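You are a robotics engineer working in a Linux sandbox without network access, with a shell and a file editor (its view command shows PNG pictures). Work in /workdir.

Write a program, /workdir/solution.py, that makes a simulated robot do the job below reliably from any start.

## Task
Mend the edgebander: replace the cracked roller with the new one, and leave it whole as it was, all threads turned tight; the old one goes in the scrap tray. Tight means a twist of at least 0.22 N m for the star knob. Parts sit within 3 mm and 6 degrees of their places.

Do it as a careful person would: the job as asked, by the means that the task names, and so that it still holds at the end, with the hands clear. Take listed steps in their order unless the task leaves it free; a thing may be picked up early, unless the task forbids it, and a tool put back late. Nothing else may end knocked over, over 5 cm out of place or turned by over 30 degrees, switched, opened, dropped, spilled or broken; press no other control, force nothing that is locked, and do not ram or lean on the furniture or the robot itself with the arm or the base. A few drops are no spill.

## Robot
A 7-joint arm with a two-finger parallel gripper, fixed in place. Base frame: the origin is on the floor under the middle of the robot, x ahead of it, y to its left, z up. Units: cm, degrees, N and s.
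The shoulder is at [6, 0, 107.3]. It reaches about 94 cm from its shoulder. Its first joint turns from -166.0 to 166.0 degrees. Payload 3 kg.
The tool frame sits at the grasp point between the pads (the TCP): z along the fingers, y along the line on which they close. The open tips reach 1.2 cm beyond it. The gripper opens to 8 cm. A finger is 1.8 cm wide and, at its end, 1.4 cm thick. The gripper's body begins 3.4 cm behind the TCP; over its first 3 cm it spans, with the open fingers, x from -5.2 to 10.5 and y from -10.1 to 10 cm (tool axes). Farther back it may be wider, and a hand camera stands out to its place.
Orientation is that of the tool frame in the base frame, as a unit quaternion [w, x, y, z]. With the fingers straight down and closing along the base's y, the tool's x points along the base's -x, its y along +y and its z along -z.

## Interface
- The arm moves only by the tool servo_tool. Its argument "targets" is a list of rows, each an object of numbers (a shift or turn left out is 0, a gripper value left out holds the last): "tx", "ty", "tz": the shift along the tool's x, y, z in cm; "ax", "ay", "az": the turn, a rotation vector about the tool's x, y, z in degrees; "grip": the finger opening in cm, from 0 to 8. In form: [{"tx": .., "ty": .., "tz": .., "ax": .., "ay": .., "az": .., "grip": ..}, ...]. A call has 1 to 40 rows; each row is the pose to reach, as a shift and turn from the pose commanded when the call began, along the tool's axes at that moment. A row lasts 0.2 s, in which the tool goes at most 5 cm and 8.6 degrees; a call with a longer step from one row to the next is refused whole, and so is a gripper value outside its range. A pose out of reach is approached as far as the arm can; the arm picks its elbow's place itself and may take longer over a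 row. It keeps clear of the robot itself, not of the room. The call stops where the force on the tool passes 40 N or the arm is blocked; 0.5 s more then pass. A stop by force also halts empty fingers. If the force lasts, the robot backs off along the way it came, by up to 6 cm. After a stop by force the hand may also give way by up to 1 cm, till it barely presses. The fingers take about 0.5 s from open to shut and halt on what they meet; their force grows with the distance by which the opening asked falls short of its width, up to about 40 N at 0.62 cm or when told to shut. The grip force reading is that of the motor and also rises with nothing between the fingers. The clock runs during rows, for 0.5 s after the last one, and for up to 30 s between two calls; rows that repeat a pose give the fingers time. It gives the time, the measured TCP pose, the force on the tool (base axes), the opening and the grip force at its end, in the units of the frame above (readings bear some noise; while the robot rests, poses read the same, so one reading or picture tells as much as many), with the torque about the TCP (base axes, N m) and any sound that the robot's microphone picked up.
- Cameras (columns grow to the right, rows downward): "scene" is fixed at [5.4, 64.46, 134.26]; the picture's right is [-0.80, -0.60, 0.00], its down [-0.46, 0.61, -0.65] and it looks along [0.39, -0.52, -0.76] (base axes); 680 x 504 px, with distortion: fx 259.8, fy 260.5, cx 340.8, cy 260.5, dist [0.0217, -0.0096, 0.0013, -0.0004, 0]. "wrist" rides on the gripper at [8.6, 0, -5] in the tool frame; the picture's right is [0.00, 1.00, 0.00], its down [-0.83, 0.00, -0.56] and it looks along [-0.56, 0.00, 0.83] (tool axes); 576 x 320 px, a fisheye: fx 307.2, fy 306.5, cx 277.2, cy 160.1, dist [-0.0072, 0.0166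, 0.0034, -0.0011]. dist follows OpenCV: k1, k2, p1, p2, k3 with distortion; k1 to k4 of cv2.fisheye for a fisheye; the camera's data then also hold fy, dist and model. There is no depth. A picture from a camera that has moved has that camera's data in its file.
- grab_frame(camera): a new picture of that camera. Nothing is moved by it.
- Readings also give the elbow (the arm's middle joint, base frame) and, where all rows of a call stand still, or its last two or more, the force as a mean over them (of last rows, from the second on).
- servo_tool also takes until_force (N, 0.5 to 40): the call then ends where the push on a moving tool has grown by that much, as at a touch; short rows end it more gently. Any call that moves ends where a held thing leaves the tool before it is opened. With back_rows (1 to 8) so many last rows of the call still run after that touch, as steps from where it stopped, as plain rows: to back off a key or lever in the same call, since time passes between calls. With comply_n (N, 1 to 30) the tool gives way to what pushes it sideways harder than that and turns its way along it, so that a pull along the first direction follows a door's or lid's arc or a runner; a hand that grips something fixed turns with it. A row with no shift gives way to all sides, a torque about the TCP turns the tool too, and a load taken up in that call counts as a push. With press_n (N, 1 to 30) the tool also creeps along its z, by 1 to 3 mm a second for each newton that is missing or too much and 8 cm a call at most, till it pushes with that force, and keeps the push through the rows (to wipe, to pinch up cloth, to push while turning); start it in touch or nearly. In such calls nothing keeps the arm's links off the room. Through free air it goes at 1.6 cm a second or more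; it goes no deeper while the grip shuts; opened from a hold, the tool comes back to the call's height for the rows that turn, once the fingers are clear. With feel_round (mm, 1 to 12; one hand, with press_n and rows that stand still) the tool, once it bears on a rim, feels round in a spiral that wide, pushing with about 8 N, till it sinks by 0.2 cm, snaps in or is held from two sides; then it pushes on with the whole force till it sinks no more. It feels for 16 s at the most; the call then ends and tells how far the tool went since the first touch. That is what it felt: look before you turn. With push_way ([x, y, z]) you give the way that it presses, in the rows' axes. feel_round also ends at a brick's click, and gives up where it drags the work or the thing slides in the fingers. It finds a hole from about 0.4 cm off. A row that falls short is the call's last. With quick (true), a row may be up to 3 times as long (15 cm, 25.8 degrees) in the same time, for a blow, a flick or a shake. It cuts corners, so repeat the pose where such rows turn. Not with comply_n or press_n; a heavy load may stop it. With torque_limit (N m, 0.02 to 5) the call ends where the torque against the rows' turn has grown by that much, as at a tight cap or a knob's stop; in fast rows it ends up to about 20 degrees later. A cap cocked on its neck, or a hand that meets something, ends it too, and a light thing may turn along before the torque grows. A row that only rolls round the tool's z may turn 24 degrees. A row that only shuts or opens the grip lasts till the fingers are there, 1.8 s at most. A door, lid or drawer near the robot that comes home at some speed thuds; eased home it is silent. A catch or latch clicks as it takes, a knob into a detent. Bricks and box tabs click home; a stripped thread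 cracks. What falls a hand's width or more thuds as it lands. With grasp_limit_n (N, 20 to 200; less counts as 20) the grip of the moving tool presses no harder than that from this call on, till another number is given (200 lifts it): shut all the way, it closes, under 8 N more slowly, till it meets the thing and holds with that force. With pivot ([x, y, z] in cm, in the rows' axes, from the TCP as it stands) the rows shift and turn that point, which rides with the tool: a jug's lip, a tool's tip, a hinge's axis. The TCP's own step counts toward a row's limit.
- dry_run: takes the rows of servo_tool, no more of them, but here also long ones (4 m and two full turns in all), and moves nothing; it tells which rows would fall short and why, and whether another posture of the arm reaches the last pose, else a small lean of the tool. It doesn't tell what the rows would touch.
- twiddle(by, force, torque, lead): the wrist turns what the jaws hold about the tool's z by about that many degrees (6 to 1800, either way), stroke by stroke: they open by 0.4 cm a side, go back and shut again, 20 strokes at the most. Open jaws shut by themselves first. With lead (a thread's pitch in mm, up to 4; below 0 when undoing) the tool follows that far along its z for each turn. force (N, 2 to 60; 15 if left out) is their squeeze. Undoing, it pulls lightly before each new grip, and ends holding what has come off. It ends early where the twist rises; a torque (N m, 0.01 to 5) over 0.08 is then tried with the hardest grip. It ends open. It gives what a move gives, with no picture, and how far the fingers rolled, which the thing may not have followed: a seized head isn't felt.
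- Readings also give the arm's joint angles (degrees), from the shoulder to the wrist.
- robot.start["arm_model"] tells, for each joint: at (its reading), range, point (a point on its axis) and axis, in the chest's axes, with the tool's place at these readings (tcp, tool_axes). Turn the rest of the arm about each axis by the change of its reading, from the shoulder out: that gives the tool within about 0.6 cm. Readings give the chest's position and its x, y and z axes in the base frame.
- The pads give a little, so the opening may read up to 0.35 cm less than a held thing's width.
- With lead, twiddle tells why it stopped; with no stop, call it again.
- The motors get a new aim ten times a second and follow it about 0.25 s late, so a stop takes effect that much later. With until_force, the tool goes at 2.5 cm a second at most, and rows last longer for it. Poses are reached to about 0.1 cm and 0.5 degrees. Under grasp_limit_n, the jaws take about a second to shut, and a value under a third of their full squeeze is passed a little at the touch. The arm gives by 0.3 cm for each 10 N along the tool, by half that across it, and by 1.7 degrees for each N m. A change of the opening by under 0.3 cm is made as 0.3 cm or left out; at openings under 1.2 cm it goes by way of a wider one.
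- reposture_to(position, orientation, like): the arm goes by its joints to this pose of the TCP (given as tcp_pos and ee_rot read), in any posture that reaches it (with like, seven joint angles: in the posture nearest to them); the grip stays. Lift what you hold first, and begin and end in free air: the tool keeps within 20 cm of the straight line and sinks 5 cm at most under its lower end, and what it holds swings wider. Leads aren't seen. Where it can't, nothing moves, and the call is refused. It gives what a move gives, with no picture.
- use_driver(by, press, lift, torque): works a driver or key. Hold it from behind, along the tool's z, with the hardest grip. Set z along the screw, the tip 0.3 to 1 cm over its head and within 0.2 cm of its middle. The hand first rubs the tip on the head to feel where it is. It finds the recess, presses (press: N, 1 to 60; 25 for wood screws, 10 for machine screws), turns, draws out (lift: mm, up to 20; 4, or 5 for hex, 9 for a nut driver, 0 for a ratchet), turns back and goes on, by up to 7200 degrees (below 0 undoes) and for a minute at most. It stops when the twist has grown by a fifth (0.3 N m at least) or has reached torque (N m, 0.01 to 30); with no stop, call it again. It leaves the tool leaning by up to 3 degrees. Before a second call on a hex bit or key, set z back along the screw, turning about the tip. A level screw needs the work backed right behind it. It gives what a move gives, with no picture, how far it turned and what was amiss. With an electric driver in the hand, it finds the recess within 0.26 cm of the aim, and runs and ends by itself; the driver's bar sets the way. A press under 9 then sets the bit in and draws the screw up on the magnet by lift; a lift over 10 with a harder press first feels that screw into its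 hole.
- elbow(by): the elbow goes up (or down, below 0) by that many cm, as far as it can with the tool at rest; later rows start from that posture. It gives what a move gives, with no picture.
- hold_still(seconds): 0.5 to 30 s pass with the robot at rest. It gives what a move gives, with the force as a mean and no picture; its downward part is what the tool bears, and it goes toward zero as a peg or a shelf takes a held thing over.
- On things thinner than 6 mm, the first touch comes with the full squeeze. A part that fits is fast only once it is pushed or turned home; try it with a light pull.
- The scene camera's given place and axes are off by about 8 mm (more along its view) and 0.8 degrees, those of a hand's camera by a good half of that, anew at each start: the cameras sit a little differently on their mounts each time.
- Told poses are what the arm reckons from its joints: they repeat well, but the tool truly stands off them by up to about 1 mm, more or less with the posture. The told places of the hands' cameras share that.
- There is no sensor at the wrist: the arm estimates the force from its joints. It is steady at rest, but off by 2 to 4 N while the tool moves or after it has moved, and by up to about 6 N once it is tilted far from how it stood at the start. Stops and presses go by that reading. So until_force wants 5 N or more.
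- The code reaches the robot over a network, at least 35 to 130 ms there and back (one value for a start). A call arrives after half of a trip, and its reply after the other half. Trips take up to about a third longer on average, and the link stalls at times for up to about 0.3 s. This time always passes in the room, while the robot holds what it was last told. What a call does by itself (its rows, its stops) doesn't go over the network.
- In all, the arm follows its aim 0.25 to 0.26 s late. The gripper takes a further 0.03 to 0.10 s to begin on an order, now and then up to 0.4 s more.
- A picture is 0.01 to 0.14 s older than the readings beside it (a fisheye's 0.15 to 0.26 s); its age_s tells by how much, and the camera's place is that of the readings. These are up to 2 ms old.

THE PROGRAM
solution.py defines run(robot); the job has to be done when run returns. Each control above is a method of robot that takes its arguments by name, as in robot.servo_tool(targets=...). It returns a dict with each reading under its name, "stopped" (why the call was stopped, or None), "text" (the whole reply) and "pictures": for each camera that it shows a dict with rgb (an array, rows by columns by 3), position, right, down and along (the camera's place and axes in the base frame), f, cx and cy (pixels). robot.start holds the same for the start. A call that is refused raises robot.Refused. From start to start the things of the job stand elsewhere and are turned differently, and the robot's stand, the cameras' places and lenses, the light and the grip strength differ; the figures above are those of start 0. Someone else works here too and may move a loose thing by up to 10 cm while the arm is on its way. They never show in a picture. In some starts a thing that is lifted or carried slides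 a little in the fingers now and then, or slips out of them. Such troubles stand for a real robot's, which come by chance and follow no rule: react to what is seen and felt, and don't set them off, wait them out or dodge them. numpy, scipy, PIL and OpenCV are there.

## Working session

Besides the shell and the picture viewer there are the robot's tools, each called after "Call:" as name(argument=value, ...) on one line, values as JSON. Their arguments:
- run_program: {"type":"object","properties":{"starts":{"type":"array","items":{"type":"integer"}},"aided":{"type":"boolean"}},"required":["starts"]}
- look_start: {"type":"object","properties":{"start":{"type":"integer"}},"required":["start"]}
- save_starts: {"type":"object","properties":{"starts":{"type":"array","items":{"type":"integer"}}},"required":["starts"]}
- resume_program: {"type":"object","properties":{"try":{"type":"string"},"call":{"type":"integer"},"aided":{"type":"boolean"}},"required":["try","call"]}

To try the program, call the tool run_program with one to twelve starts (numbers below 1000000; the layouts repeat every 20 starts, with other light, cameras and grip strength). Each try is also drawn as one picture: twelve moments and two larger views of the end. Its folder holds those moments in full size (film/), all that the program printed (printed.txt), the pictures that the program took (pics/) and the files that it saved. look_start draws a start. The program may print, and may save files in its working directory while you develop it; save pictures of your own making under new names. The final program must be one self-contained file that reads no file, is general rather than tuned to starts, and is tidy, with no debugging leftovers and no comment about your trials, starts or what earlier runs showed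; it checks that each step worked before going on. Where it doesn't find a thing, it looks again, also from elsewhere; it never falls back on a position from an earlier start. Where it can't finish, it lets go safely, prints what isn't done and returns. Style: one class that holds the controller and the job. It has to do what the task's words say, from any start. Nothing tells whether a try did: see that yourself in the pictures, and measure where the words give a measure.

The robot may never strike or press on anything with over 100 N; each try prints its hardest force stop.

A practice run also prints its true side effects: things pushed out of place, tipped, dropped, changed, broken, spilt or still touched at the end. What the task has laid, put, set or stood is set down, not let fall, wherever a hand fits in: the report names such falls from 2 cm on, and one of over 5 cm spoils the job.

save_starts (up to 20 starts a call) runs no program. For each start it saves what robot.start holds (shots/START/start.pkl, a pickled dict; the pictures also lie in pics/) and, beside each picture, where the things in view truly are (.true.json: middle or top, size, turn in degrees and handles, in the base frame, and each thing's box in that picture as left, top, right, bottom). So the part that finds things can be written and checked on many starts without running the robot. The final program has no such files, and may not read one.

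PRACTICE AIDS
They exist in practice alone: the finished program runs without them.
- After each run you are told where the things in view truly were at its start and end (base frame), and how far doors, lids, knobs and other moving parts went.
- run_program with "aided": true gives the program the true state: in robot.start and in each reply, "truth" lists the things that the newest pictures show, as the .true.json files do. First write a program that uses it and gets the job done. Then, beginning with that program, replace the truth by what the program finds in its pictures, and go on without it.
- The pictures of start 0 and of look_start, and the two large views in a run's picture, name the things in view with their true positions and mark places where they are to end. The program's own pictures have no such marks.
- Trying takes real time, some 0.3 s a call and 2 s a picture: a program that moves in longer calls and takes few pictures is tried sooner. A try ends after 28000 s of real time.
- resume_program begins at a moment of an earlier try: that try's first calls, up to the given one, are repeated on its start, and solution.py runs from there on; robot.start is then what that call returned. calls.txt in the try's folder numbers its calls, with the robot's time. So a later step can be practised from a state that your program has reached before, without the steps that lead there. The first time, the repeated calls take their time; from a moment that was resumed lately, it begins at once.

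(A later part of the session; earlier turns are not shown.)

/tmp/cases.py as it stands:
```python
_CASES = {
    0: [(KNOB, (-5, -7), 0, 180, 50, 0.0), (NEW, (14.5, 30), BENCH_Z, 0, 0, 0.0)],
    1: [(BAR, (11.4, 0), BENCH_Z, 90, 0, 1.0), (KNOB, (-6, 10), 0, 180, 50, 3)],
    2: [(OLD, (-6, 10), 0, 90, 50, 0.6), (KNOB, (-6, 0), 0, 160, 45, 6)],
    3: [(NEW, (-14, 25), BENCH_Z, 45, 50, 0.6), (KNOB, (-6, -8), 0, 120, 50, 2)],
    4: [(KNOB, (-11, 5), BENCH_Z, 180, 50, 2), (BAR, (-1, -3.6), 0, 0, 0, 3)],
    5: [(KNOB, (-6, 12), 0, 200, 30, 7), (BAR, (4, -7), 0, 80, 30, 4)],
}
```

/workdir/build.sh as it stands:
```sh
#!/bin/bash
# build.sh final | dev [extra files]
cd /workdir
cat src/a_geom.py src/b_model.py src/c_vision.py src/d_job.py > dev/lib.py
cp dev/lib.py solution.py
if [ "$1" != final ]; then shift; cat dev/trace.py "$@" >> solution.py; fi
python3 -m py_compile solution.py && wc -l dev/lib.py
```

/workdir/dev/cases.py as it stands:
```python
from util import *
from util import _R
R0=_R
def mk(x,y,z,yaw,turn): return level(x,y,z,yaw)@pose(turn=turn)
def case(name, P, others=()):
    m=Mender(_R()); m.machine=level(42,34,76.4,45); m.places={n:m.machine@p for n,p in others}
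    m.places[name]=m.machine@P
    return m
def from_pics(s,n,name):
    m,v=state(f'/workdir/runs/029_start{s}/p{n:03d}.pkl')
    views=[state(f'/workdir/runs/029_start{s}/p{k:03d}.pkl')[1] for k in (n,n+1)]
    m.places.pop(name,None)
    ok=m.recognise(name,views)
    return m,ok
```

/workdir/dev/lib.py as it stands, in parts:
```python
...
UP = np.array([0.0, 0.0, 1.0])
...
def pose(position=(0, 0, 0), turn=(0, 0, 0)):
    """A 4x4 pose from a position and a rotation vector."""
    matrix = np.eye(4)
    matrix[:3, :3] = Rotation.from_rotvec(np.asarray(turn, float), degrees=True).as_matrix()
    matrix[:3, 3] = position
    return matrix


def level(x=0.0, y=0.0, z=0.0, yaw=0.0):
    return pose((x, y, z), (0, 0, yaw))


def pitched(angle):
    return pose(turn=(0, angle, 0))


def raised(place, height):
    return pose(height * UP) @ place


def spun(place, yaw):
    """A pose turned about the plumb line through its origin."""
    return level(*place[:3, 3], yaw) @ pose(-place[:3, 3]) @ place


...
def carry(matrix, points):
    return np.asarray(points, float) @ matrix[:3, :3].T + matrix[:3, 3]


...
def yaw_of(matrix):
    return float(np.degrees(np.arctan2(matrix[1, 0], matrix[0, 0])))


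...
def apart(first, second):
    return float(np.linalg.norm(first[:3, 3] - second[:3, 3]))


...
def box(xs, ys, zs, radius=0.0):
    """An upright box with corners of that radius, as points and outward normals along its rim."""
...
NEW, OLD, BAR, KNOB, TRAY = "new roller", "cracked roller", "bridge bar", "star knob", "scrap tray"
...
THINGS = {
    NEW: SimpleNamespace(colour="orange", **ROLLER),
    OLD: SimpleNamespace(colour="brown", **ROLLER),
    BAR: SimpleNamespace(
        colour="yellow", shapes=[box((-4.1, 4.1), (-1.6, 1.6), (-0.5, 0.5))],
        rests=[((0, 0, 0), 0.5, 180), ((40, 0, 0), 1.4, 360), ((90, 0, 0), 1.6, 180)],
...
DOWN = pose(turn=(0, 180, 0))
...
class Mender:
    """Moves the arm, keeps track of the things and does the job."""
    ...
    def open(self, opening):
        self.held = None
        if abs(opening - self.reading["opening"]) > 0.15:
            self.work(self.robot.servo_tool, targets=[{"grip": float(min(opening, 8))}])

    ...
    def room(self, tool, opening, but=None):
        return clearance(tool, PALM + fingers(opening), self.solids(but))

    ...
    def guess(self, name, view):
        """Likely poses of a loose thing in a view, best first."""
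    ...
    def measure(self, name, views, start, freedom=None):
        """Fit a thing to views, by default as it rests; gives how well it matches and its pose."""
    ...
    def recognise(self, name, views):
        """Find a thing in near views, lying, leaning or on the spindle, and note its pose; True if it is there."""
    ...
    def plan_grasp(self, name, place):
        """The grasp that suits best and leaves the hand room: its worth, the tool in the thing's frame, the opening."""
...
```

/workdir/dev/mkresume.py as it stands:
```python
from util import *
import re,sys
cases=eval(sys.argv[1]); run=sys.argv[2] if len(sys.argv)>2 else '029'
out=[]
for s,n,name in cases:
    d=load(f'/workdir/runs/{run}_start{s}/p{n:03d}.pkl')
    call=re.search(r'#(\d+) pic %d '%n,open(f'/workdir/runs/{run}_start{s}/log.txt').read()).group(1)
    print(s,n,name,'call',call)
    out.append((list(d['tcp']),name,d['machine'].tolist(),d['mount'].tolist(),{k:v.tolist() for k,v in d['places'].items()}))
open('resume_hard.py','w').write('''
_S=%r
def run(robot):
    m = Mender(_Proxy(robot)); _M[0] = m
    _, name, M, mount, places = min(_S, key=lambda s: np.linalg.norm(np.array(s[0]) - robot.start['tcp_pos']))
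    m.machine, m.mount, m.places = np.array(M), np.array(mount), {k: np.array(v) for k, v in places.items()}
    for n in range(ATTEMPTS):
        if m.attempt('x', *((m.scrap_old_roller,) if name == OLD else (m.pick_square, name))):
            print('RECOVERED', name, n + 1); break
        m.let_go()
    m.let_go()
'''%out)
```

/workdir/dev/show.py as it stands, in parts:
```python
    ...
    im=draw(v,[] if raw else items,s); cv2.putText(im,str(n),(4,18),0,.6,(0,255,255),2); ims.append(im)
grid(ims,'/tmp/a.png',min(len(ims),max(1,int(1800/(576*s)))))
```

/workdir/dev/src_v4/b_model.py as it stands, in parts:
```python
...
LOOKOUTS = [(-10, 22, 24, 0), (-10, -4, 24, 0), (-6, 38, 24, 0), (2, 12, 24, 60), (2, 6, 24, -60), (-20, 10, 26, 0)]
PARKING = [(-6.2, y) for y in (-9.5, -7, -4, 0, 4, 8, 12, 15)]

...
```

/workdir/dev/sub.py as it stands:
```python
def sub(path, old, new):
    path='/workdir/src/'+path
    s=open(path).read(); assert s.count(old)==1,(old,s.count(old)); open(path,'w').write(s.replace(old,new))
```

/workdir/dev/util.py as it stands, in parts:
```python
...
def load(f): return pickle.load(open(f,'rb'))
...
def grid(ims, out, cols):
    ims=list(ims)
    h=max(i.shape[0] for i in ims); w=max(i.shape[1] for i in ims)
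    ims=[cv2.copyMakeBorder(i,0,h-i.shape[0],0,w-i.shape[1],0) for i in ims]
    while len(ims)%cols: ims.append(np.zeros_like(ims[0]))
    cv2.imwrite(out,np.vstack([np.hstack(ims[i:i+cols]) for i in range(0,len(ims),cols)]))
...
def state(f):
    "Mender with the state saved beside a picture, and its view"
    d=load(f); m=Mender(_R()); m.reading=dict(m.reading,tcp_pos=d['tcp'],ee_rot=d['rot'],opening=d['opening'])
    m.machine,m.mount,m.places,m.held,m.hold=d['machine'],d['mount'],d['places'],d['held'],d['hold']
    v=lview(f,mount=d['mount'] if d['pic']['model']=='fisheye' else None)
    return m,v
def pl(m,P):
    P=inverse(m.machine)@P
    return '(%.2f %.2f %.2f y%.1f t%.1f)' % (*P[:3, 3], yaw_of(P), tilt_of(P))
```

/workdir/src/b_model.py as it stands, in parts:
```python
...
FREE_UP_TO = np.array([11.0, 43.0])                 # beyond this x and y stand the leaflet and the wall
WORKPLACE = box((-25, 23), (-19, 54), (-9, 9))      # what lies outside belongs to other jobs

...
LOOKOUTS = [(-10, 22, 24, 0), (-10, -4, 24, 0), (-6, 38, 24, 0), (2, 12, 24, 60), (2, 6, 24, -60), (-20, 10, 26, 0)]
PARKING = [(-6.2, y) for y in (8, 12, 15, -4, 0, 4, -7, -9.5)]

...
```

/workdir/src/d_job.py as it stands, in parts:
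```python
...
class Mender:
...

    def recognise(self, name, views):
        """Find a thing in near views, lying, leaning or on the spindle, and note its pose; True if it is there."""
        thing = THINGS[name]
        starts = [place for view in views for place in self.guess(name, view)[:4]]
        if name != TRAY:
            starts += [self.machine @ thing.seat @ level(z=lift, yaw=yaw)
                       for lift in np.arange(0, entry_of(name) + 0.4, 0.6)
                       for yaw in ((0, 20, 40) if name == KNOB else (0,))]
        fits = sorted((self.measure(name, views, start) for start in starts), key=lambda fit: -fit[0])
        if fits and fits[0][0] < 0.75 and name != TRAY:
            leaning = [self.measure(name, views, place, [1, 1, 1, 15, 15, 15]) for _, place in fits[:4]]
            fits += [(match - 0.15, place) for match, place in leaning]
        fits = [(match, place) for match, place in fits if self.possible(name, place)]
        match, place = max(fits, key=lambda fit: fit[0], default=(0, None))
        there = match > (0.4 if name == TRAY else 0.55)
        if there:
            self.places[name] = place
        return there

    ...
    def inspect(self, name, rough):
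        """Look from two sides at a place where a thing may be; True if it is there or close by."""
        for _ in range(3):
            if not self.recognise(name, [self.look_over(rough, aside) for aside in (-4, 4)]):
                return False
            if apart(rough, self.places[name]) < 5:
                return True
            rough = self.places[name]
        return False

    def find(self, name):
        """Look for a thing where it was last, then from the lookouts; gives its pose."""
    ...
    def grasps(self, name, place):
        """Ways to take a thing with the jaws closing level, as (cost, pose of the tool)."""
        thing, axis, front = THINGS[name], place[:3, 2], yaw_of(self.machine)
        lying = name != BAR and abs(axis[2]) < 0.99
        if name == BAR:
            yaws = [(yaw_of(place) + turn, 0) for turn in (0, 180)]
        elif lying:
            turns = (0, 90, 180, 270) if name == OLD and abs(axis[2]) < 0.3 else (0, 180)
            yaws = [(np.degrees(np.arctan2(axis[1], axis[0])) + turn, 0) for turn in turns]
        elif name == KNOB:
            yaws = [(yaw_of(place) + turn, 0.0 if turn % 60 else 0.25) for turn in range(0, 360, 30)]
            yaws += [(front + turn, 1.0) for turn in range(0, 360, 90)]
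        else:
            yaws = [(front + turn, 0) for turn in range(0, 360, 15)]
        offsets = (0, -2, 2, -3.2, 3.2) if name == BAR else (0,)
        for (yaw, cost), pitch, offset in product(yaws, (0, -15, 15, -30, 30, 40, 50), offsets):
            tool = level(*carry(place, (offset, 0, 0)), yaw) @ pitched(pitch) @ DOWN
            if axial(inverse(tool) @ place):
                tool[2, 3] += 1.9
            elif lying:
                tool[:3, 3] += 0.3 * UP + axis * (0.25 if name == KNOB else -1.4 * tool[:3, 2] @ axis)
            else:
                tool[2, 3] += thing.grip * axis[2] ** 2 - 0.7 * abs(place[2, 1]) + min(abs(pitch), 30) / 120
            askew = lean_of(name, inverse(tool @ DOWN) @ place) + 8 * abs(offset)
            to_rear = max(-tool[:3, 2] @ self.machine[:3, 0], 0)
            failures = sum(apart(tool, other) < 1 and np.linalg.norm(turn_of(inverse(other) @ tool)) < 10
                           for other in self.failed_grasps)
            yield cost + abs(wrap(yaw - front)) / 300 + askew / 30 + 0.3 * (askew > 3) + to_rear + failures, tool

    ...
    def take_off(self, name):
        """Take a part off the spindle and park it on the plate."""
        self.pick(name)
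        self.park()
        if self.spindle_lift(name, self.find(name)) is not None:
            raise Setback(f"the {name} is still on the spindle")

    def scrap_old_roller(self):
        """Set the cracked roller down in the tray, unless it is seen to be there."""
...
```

```bash
cd /workdir; n=$(ls runs | tail -1 | cut -c1-3); echo $n; python3 dev/results.py $n | cut -c1-170
```

```text
048
180 knob (-1.96 2.49 9.75 -> p20 [-34.9 56.89 -75.27] y19 t180 FAIL unseen unseen 
180 bar (-4.55 3.18 9.08 -> p112 [-0.63 3.95 1.63] y9 t51 FAIL drag drag drag drag drag drag drag 
181 knob (-3.11 4.00 9.81 -> p20 [-92.54 19.85 -74.93] y-56 t90 FAIL unseen unseen 
181 bar (-2.75 -2.44 9.15 -> p98 [ 0.64 -3.74 1.37] y174 t138 FAIL drag drag drag drag drag drag drag 
182 knob (-4.34 5.48 9.80 -> p41 [-10.85 10.52 -0.99] y66 t56 FAIL unseen unseen 
182 bar (-0.91 1.63 9.10 -> p107 [3.02 4.33 0.61] y148 t177 OK2 drag 
183 knob (-6.27 7.99 9.88 -> p20 [-10.7 11.75 -1.34] y-119 t180 FAIL unseen unseen 
183 bar (-2.83 -2.44 9.13 -> p91 [-0.25 -2.69 1.56] y77 t90 OK2 drag 
183 bar (-2.82 -2.43 9.02 -> p106 [ 1.23 -3.75 1.56] y-4 t90 OK2 drag 
183 bar (-2.87 2.35 9.07 -> p121 [0.11 7.42 1.56] y-85 t136 OK4 drag noroom drag HARD1
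183 cracked (-1.67 12.10 10.80 -> p143 [1.52 2.47 2.06] y168 t90 OK2 drag 
186 knob (-5.19 6.82 9.78 -> p20 [-12.47 -3.63 -0.93] y-102 t90 OK2 drag 
186 knob (-1.96 2.48 9.77 -> p35 [-46.85 25.65 -74.93] y-97 t56 FAIL unseen unseen 
186 bar (-0.91 1.50 9.13 -> p139 [1.83 3.7 1.47] y4 t44 FAIL drag drag drag drag drag drag drag 
186 cracked (-0.01 5.81 10.73 -> p155 [-0.01 2.99 3.07] y27 t0 OK2 reach 
187 knob (-0.94 1.26 9.73 -> p30 [11.58 -4.88 -1. ] y12 t90 OK3 blocked blocked 
187 knob (-3.10 3.99 9.70 -> p54 [-51.21 -7.55 -70.8 ] y176 t180 FAIL unseen unseen 
187 bar (-5.66 -3.75 9.09 -> p140 [ 7.98 -14.42 -2. ] y5 t180 OK2 blocked 
187 cracked (0.05 5.94 10.74 -> p186 [12.08 1.55 -0.4 ] y-1 t90 OK3 blocked blocked 
188 knob (-1.94 2.59 9.78 -> p20 [-63.07 -17.64 -75.37] y141 t180 FAIL unseen unseen 
188 bar (-0.97 1.57 9.14 -> p134 [3.65 6. 0.73] y138 t3 OK3 drag drag 
188 cracked (0.02 3.10 10.69 -> p167 [3.85 3.3 2.03] y-133 t90 OK4 drag drag reach HARD1
188 cracked (0.01 4.40 10.68 -> p191 [24.95 8.78 -0.37] y121 t90 FAIL unseen unseen 
193 knob (-4.23 5.37 9.77 -> p20 [-113.08 35.78 -74.88] y-97 t56 FAIL unseen unseen 
193 bar (-4.52 3.26 9.10 -> p88 [-4.83 12.06 0.52] y-81 t180 OK2 drag 
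193 bar (-0.85 -1.57 9.12 -> p105 [ 4.14 -16.87 -1.88] y-53 t0 FAIL blocked blocked blocked blocked blocked blocked blocked 
{'star knob': [4, 12], 'bridge bar': [19, 23], 'cracked roller': [14, 15]}
```

```bash
cd /workdir/dev; cat > t2.py <<'E'
from cases import *
import pickle
ims=[];out={}
for s,n,name in [(182,42,KNOB),(183,21,KNOB),(180,113,BAR),(181,99,BAR),(186,140,BAR)]:
    f='/workdir/runs/048_start%d/p%03d.pkl'
    m,v=state(f%(s,n)); views=[v,state(f%(s,n+1))[1]]
    m.places.pop(name,None)
    g=[pl(m,p) for w in views for p in m.guess(name,w)[:3]]
    ok=m.recognise(name,views); print(s,name,ok,pl(m,m.places[name]) if ok else g)
    if ok: out[s,name]=(m.machine,m.places)
    im=v.raw[:,:,::-1].copy(); cv2.putText(im,f'{s} p{n}',(4,16),0,0.6,(0,255,0),2); ims.append(im)
    if s==183: ims.append(cv2.cvtColor((v.colours['black']*255).astype(np.uint8),cv2.COLOR_GRAY2BGR))
grid(ims,'/tmp/a.png',3); pickle.dump(out,open('hard2.pkl','wb'))
for (s,name),(M,places) in out.items():
    m=Mender(R0()); m.machine=M; m.places=places; P=places[name]; res=[]
    if name!=BAR: continue
    for turn,pitch,off in product((0,180),(0,-15,15,-30,30,40,50),(-3.2,3.2,-4,4,-4.4,4.4)):
        T=level(*(carry(P,(off,0,0))+0.1*UP),yaw_of(P)+turn)@pitched(pitch)@DOWN
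        res.append((min(m.room(raised(T,0.3),3.2+g,name) for g in (1,0)),turn,pitch,off))
    res.sort(reverse=True); print(s,[tuple(np.round(r,2).tolist()) for r in res][:4],[tuple(np.round(r,2).tolist()) for r in res if abs(r[3])==4][:1])
E
python3 t2.py
```

```text
182 star knob False ['(-10.01 10.37 -0.94 y135.1 t58.0)', '(-9.93 10.70 -1.25 y-174.9 t180.0)', '(-9.98 10.52 -0.84 y-124.9 t90.0)', '(-10.10 10.84 -0.84 y-24.9 t90.0)', '(-6.56 -18.38 -0.84 y-104.9 t90.0)', '(-10.22 10.73 -0.94 y95.1 t58.0)']
183 star knob False ['(-7.22 -18.58 -0.94 y-105.1 t58.0)', '(0.70 -18.61 -0.94 y-85.1 t58.0)', '(8.65 -18.77 -0.94 y-65.1 t58.0)', '(-9.95 12.27 -0.94 y134.9 t58.0)', '(-10.08 12.42 -1.25 y-45.1 t0.0)', '(-9.94 12.42 -1.25 y134.9 t180.0)']
180 bridge bar True (-0.66 3.89 1.61 y8.7 t52.9)
181 bridge bar True (0.66 -3.66 1.37 y-6.0 t40.0)
186 bridge bar True (1.91 3.72 1.39 y4.5 t40.0)
180 [(0.71, 180.0, 15.0, -4.4), (0.7, 180.0, 15.0, -4.0), (0.67, 180.0, 0.0, -4.4), (0.64, 180.0, 50.0, -4.4)] [(0.7, 180.0, 15.0, -4.0)]
181 [(0.08, 180.0, 15.0, -4.4), (-0.12, 180.0, 30.0, -4.4), (-0.12, 0.0, -30.0, -4.4), (-0.2, 180.0, 40.0, -4.4)] [(-0.22, 180.0, 15.0, -4.0)]
186 [(-0.43, 180.0, -30.0, 4.4), (-0.43, 0.0, 30.0, 4.4), (-0.47, 0.0, 40.0, 4.4), (-0.48, 180.0, -30.0, 4.0)] [(-0.48, 180.0, -30.0, 4.0)]
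```

View /tmp/a.png

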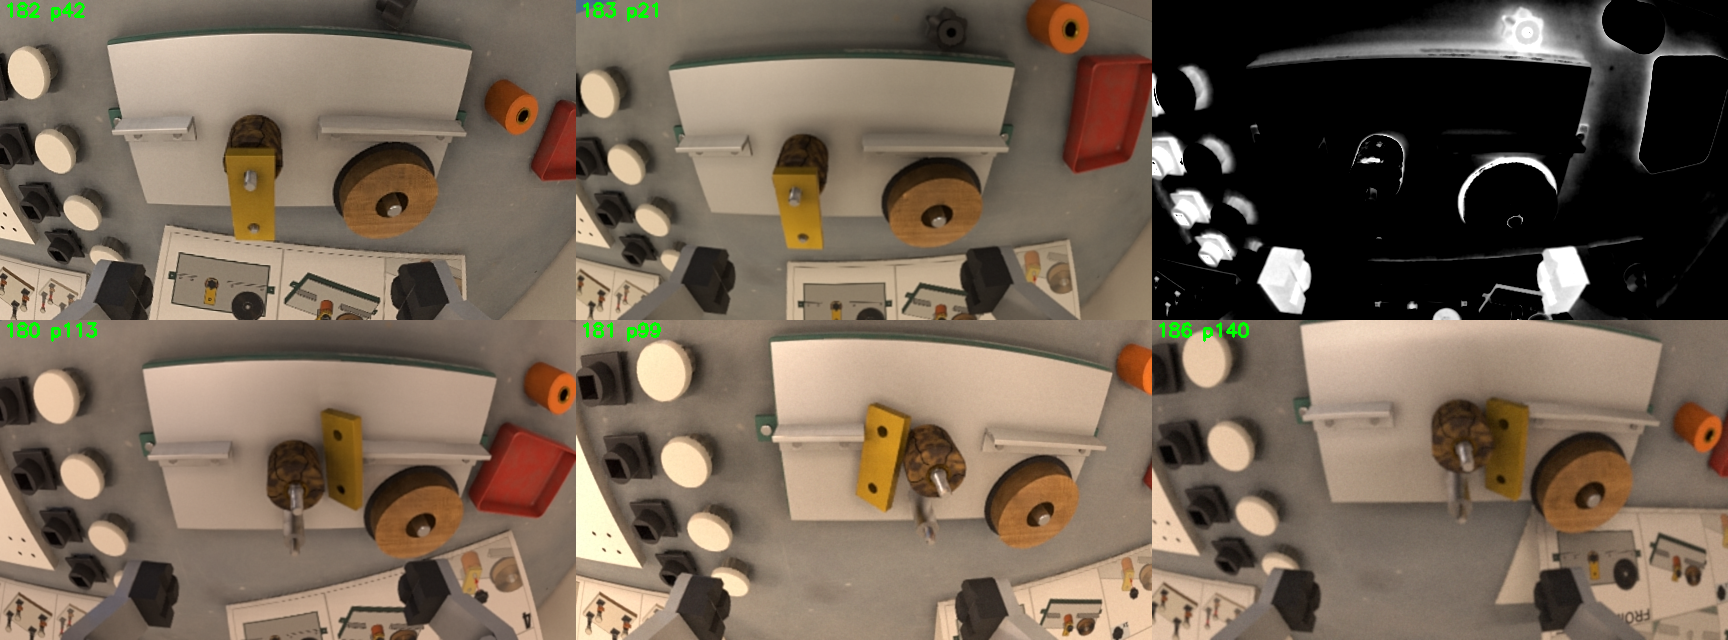

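```bash
cd /workdir/dev; cat > t3.py <<'E'
from cases import *
import pickle
for f in ('hard.pkl','hard2.pkl'):
  for (s,name),(M,places) in pickle.load(open(f,'rb')).items():
    if name!=BAR: continue
    m=Mender(R0()); m.machine=M; m.places={BAR:places[BAR],OLD:M@THINGS[OLD].seat}
    wb,gb,_=m.plan_grasp(BAR,places[BAR]); w,g,o=m.plan_grasp(OLD,m.places[OLD])
    P=m.places.pop(OLD)
    w2,g2,_=m.plan_grasp(BAR,places[BAR])
    print(f,s,'bar %.1f'%wb,'roller %.1f'%w,pl(m,P@g@DOWN) if g is not None else '','bar alone %.1f'%w2)
E
python3 t3.py; cd ..; for a in "182 41" "183 20"; do set -- $a; awk -v p="pic $2 " 'index($0,p){f=1} f{print} f&&/^RESULT/{exit}' runs/048_start$1/log.txt | grep "measure star knob 0.[3-9].*(-1[01]\.\|measure star knob 0.[3-9].*(-9\." | sort -k4 -r | head -4; done
```

```text
hard.pkl 186 bar -inf roller -1.3 (0.00 -0.00 4.20 y-60.0 t30.0) bar alone -inf
hard.pkl 187 bar -3.9 roller 0.3 (0.00 0.00 3.95 y60.0 t0.0) bar alone -3.1
hard.pkl 188 bar -3.4 roller 0.3 (0.00 0.00 3.95 y60.0 t0.0) bar alone -2.8
hard.pkl 193 bar -inf roller 0.5 (0.00 0.00 3.95 y0.0 t0.0) bar alone -inf
hard.pkl 180 bar -inf roller 0.3 (0.00 -0.00 3.95 y60.0 t0.0) bar alone -3.7
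hard.pkl 181 bar -2.4 roller 0.3 (0.00 0.00 3.95 y-45.0 t0.0) bar alone -2.1
hard2.pkl 180 bar -inf roller 0.3 (-0.00 0.00 3.95 y-45.0 t0.0) bar alone -2.6
hard2.pkl 181 bar -inf roller 0.3 (0.00 0.00 3.95 y0.0 t0.0) bar alone -inf
hard2.pkl 186 bar -inf roller 0.3 (0.00 -0.00 3.95 y45.0 t0.0) bar alone -inf
   measure star knob 0.91 (-10.68 10.55 -1.56 y-26.7 t23.5)
   measure star knob 0.86 (-10.92 9.57 -0.77 y-0.3 t73.0)
   measure star knob 0.78 (-10.57 10.68 -1.25 y145.1 t180.0)
   measure star knob 0.74 (-10.91 9.57 -0.94 y44.5 t58.0)
   measure star knob 0.87 (-10.87 11.51 -1.53 y111.1 t88.9)
   measure star knob 0.74 (-10.05 11.25 -1.25 y-23.2 t0.0)
   measure star knob 0.72 (-10.12 11.53 -1.51 y-20.9 t24.1)
   measure star knob 0.67 (-10.89 11.78 -1.49 y-37.4 t54.8)
```

```bash
cd /workdir; awk -v p="pic 20 " 'index($0,p){f=1} f{print} f&&/^RESULT/{exit}' runs/048_start183/log.txt | grep "recognise\|SETBACK\|^inspect\|^find\|^pick\|plan_grasp\|TRUE star" | cut -c1-120 | head -24; echo;  awk -v p="pic 41 " 'index($0,p){f=1} f{print} f&&/^RESULT/{exit}' runs/048_start182/log.txt | grep "recognise\|SETBACK\|^inspect\|^find\|^pick\|plan_grasp\|TRUE star" | cut -c1-120 | head -12
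```

```text
      #77 pic 20 wrist TRUE star knob [-10.7   11.75  -1.34] y-119 t180
inspect [star knob (-6.24 7.99 9.88 y30.0 t0.1)]
   recognise star knob NO
inspect [star knob (-10.27 12.36 -1.25 y-25.1 t0.0)]
   recognise star knob (16.84 -19.52 -0.84 y19.3 t90.0)
   recognise star knob NO
inspect [star knob (-8.12 6.24 1.15 y174.9 t180.0)]
   recognise star knob (-7.51 -19.27 -1.25 y-28.1 t0.0)
   recognise star knob (-10.05 11.25 -1.25 y-23.2 t0.0)
   recognise star knob NO
inspect [star knob (1.82 17.51 1.46 y74.9 t58.0)]
   recognise star knob NO
inspect [star knob (9.93 16.34 -0.94 y34.9 t58.0)]
   recognise star knob NO
inspect [star knob (-6.17 -18.61 -0.94 y-105.1 t58.0)]
   recognise star knob NO
SETBACK in find : the star knob is nowhere to be seen
pick [star knob]
find [star knob]
inspect [star knob (-10.30 12.16 -1.25 y-15.1 t0.0)]
   recognise star knob (17.33 -20.14 -0.94 y-3.0 t58.0)
   recognise star knob NO
inspect [star knob (-3.37 24.63 -0.84 y114.9 t90.0)]
   recognise star knob NO

      #178 pic 41 wrist TRUE star knob [-10.85  10.52  -0.99] y66 t56
inspect [star knob (-4.24 5.45 9.84 y30.0 t0.2)]
   recognise star knob NO
inspect [star knob (-10.57 11.08 -0.84 y115.1 t90.0)]
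   recognise star knob NO
inspect [star knob (23.05 -4.40 -0.84 y-164.9 t90.0)]
   recognise star knob NO
inspect [star knob (1.25 -16.79 -0.94 y-104.9 t58.0)]
   recognise star knob NO
inspect [star knob (-7.22 -17.02 -0.94 y-104.9 t58.0)]
   recognise star knob (-10.57 10.68 -1.25 y145.1 t180.0)
   recognise star knob (17.39 -20.00 -1.19 y12.4 t17.5)
```

```bash
cd /workdir/dev; python3 - <<'E'
from sub import sub
J='d_job.py'; M='b_model.py'
sub(M,"(8, 12, 15, -4, 0, 4, -7, -9.5)","(-9.5, -7, -4, 0, 4, 8, 12, 15)")
sub(M,"WORKPLACE = box((-25, 23), (-19, 54), (-9, 9))      #","WORKPLACE = box((-25, 23), (-16.5, 54), (-9, 9))    #")
sub(J,'''    def recognise(self, name, views):
        """Find a thing in near views, lying, leaning or on the spindle, and note its pose; True if it is there."""
        thing = THINGS[name]
        starts = [place for view in views for place in self.guess(name, view)[:4]]
''','''    def recognise(self, name, views, rough):
        """Find a thing in near views, lying, leaning or on the spindle, and note its pose; True if it is there."""
        thing = THINGS[name]
        starts = [place for view in views
                  for place in sorted(self.guess(name, view), key=lambda place: apart(place, rough) > 5)[:6]]
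''')
sub(J,"for aside in (-4, 4)]):","for aside in (-4, 4)], rough):")
sub(J,"offsets = (0, -2, 2, -3.2, 3.2) if","offsets = (0, -2, 2, -3.2, 3.2, -4, 4) if")
sub(J,'''        """Take a part off the spindle and park it on the plate."""
''','''        """Take a part off the spindle and park it on the plate."""
        if name == BAR and self.plan_grasp(BAR, self.find(BAR))[1] is None:
            self.scrap_old_roller()     # a bar that has fallen beside the roller has more room without it
''')
E
cd ..; ./build.sh dev; cd dev; cat > t4.py <<'E'
from cases import *
import re
for s,n0 in [(183,20),(182,41)]:
    L=open(f'/workdir/runs/048_start{s}/log.txt').read()
    L=L[L.index('pic %d '%n0):]; L=L[:L.index('RESULT')]
    for mm in re.finditer(r'inspect \[star knob \((-1\d\.\d+) (\S+) (\S+) ',L):
        n=int(re.search(r'pic (\d+) wrist',L[mm.end():]).group(1))
        f='/workdir/runs/048_start%d/p%03d.pkl'
        m,v=state(f%(s,n)); views=[v,state(f%(s,n+1))[1]]; m.places.pop(KNOB,None)
        rough=m.machine@level(*map(float,mm.groups()))
        ok=m.recognise(KNOB,views,rough); print(s,n,ok,pl(m,m.places[KNOB]) if ok else '')
        ims=[cv2.resize(w.raw[:,:,::-1],None,fx=1,fy=1) for w in views]
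        if s==183 and n<30: keep=ims
        if s==182 and n<50: keep+=ims
grid(keep[:4],'/tmp/a.png',2)
E
python3 t4.py
```

```text
1186 dev/lib.py
183 25 False 
183 53 False 
182 46 False 
182 70 False 
```

View /tmp/a.png

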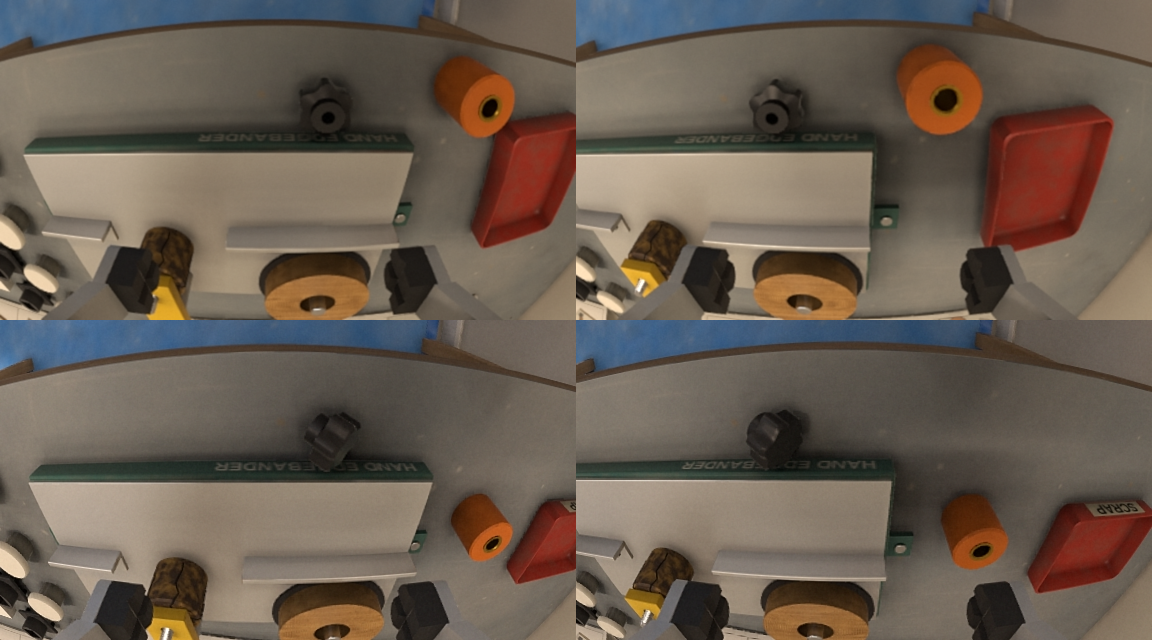

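```bash
cd /workdir/dev; cat > t5.py <<'E'
from cases import *
ims=[]
for s,n,true in [(183,25,level(-10.7,11.75,-1.25,-119)@pose(turn=(0,180,0))),(182,46,level(-10.85,10.52,-0.94,0)@pose(turn=(0,58,0)))]:
    f='/workdir/runs/048_start%d/p%03d.pkl'
    m,v=state(f%(s,n)); views=[v,state(f%(s,n+1))[1]]; m.places.pop(KNOB,None)
    for w in views:
        G=m.guess(KNOB,w); print(s,[pl(m,g) for g in G[:4]])
        ims.append(cv2.cvtColor((w.colours['black']*255).astype(np.uint8),cv2.COLOR_GRAY2BGR)[40:200,150:450])
    best=max((m.measure(KNOB,views,spun(m.machine@true,y)) for y in range(0,360,20)),key=lambda r:r[0]); print('  from truth %.2f'%best[0],pl(m,best[1]))
grid(ims,'/tmp/a.png',4)
E
python3 t5.py
```

```text
183 []
183 ['(-14.28 20.62 -0.94 y14.9 t58.0)', '(-14.20 20.62 -0.84 y-165.1 t90.0)', '(-14.09 20.81 -1.25 y174.9 t180.0)', '(-14.27 20.64 -1.25 y-5.1 t0.0)']
  from truth 0.48 (-10.45 11.72 -1.23 y59.9 t180.0)
182 ['(-4.87 21.48 -0.94 y95.1 t58.0)', '(-5.40 35.34 -0.94 y-4.9 t58.0)', '(-5.55 34.99 -0.84 y-24.9 t90.0)']
182 ['(-10.34 11.85 -1.25 y-44.9 t0.0)', '(-10.61 11.91 -0.84 y-4.9 t90.0)', '(-9.98 11.70 -1.25 y135.1 t180.0)', '(-5.16 38.45 -0.94 y-4.9 t58.0)']
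  from truth 0.60 (-10.86 10.48 -0.95 y65.2 t58.0)
```

View /tmp/a.png

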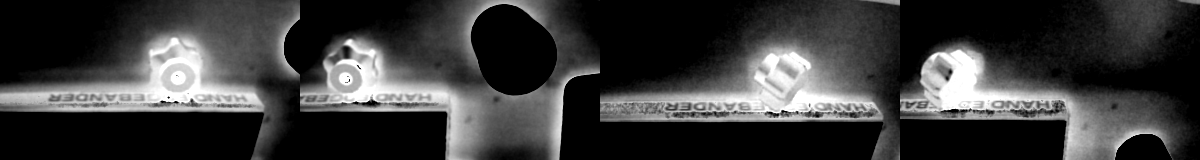

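```bash
cd /workdir; python3 - <<'E'
import cv2,glob,numpy as np
fs=sorted(glob.glob('runs/030_start242/pics/*wrist.png'))
sel=fs[-19:-7]
ims=[]
for f in sel:
    im=cv2.resize(cv2.imread(f),(360,200))
    cv2.putText(im,f.split('/')[-1][:3],(4,16),0,0.6,(0,255,0),2)
    ims.append(im)
cv2.imwrite('/tmp/a.png',np.vstack([np.hstack(ims[i:i+4]) for i in range(0,12,4)]))
E
grep -l "no longer where" runs/0[0-2]*/printed.txt runs/030*/printed.txt | xargs grep -h -o "the [a-z ]* is no longer" | sort | uniq -c
```

```text
      1 the bridge bar is no longer
     10 the new roller is no longer
      5 the star knob is no longer
```

View /tmp/a.png

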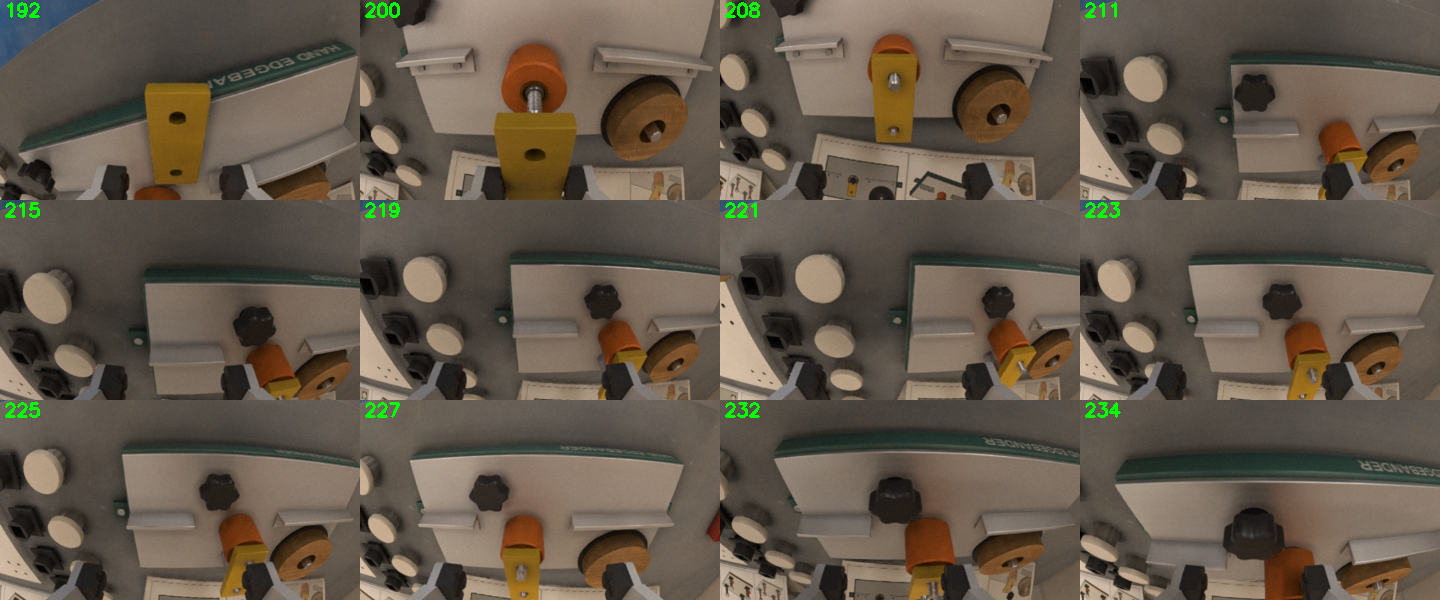

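```bash
cd /workdir/dev; sed -i 's/(m.pick_square, name)/(m.take_off, name)/' mkresume.py; python3 mkresume.py "[(181,98,BAR),(186,139,BAR),(180,112,BAR)]" 048; cd ..; ./build.sh dev dev/resume_hard.py
```

```text
181 98 bridge bar call 267
186 139 bridge bar call 407
180 112 bridge bar call 338
1186 dev/lib.py
```

```bash
cd /workdir && ls && cat build.sh && wc -l src/*.py && ls dev | head -80
```

```text
__pycache__
build.sh
dev
pics
runs
shots
solution.py
src
start0
#!/bin/bash
# build.sh final | dev [extra files]
cd /workdir
cat src/a_geom.py src/b_model.py src/c_vision.py src/d_job.py > dev/lib.py
cp dev/lib.py solution.py
if [ "$1" != final ]; then shift; cat dev/trace.py "$@" >> solution.py; fi
python3 -m py_compile solution.py && wc -l dev/lib.py
  160 src/a_geom.py
   98 src/b_model.py
  263 src/c_vision.py
  665 src/d_job.py
 1186 total
base.py
brief.sh
broad.py
cal2.pkl
cam.py
campaign.py
cases.py
colours.py
final_v4.py
hard.pkl
hard2.pkl
inject.py
inject2.py
inject3.py
lib.py
mkresume.py
plan_test.py
rec.sh
replay.py
results.py
resume_hard.py
sheet.py
show.py
src_v4
sub.py
t1.py
t2.py
t3.py
t4.py
t5.py
t6.py
t7.py
t8.py
t9.py
trace.py
trouble.sh
util.py
```

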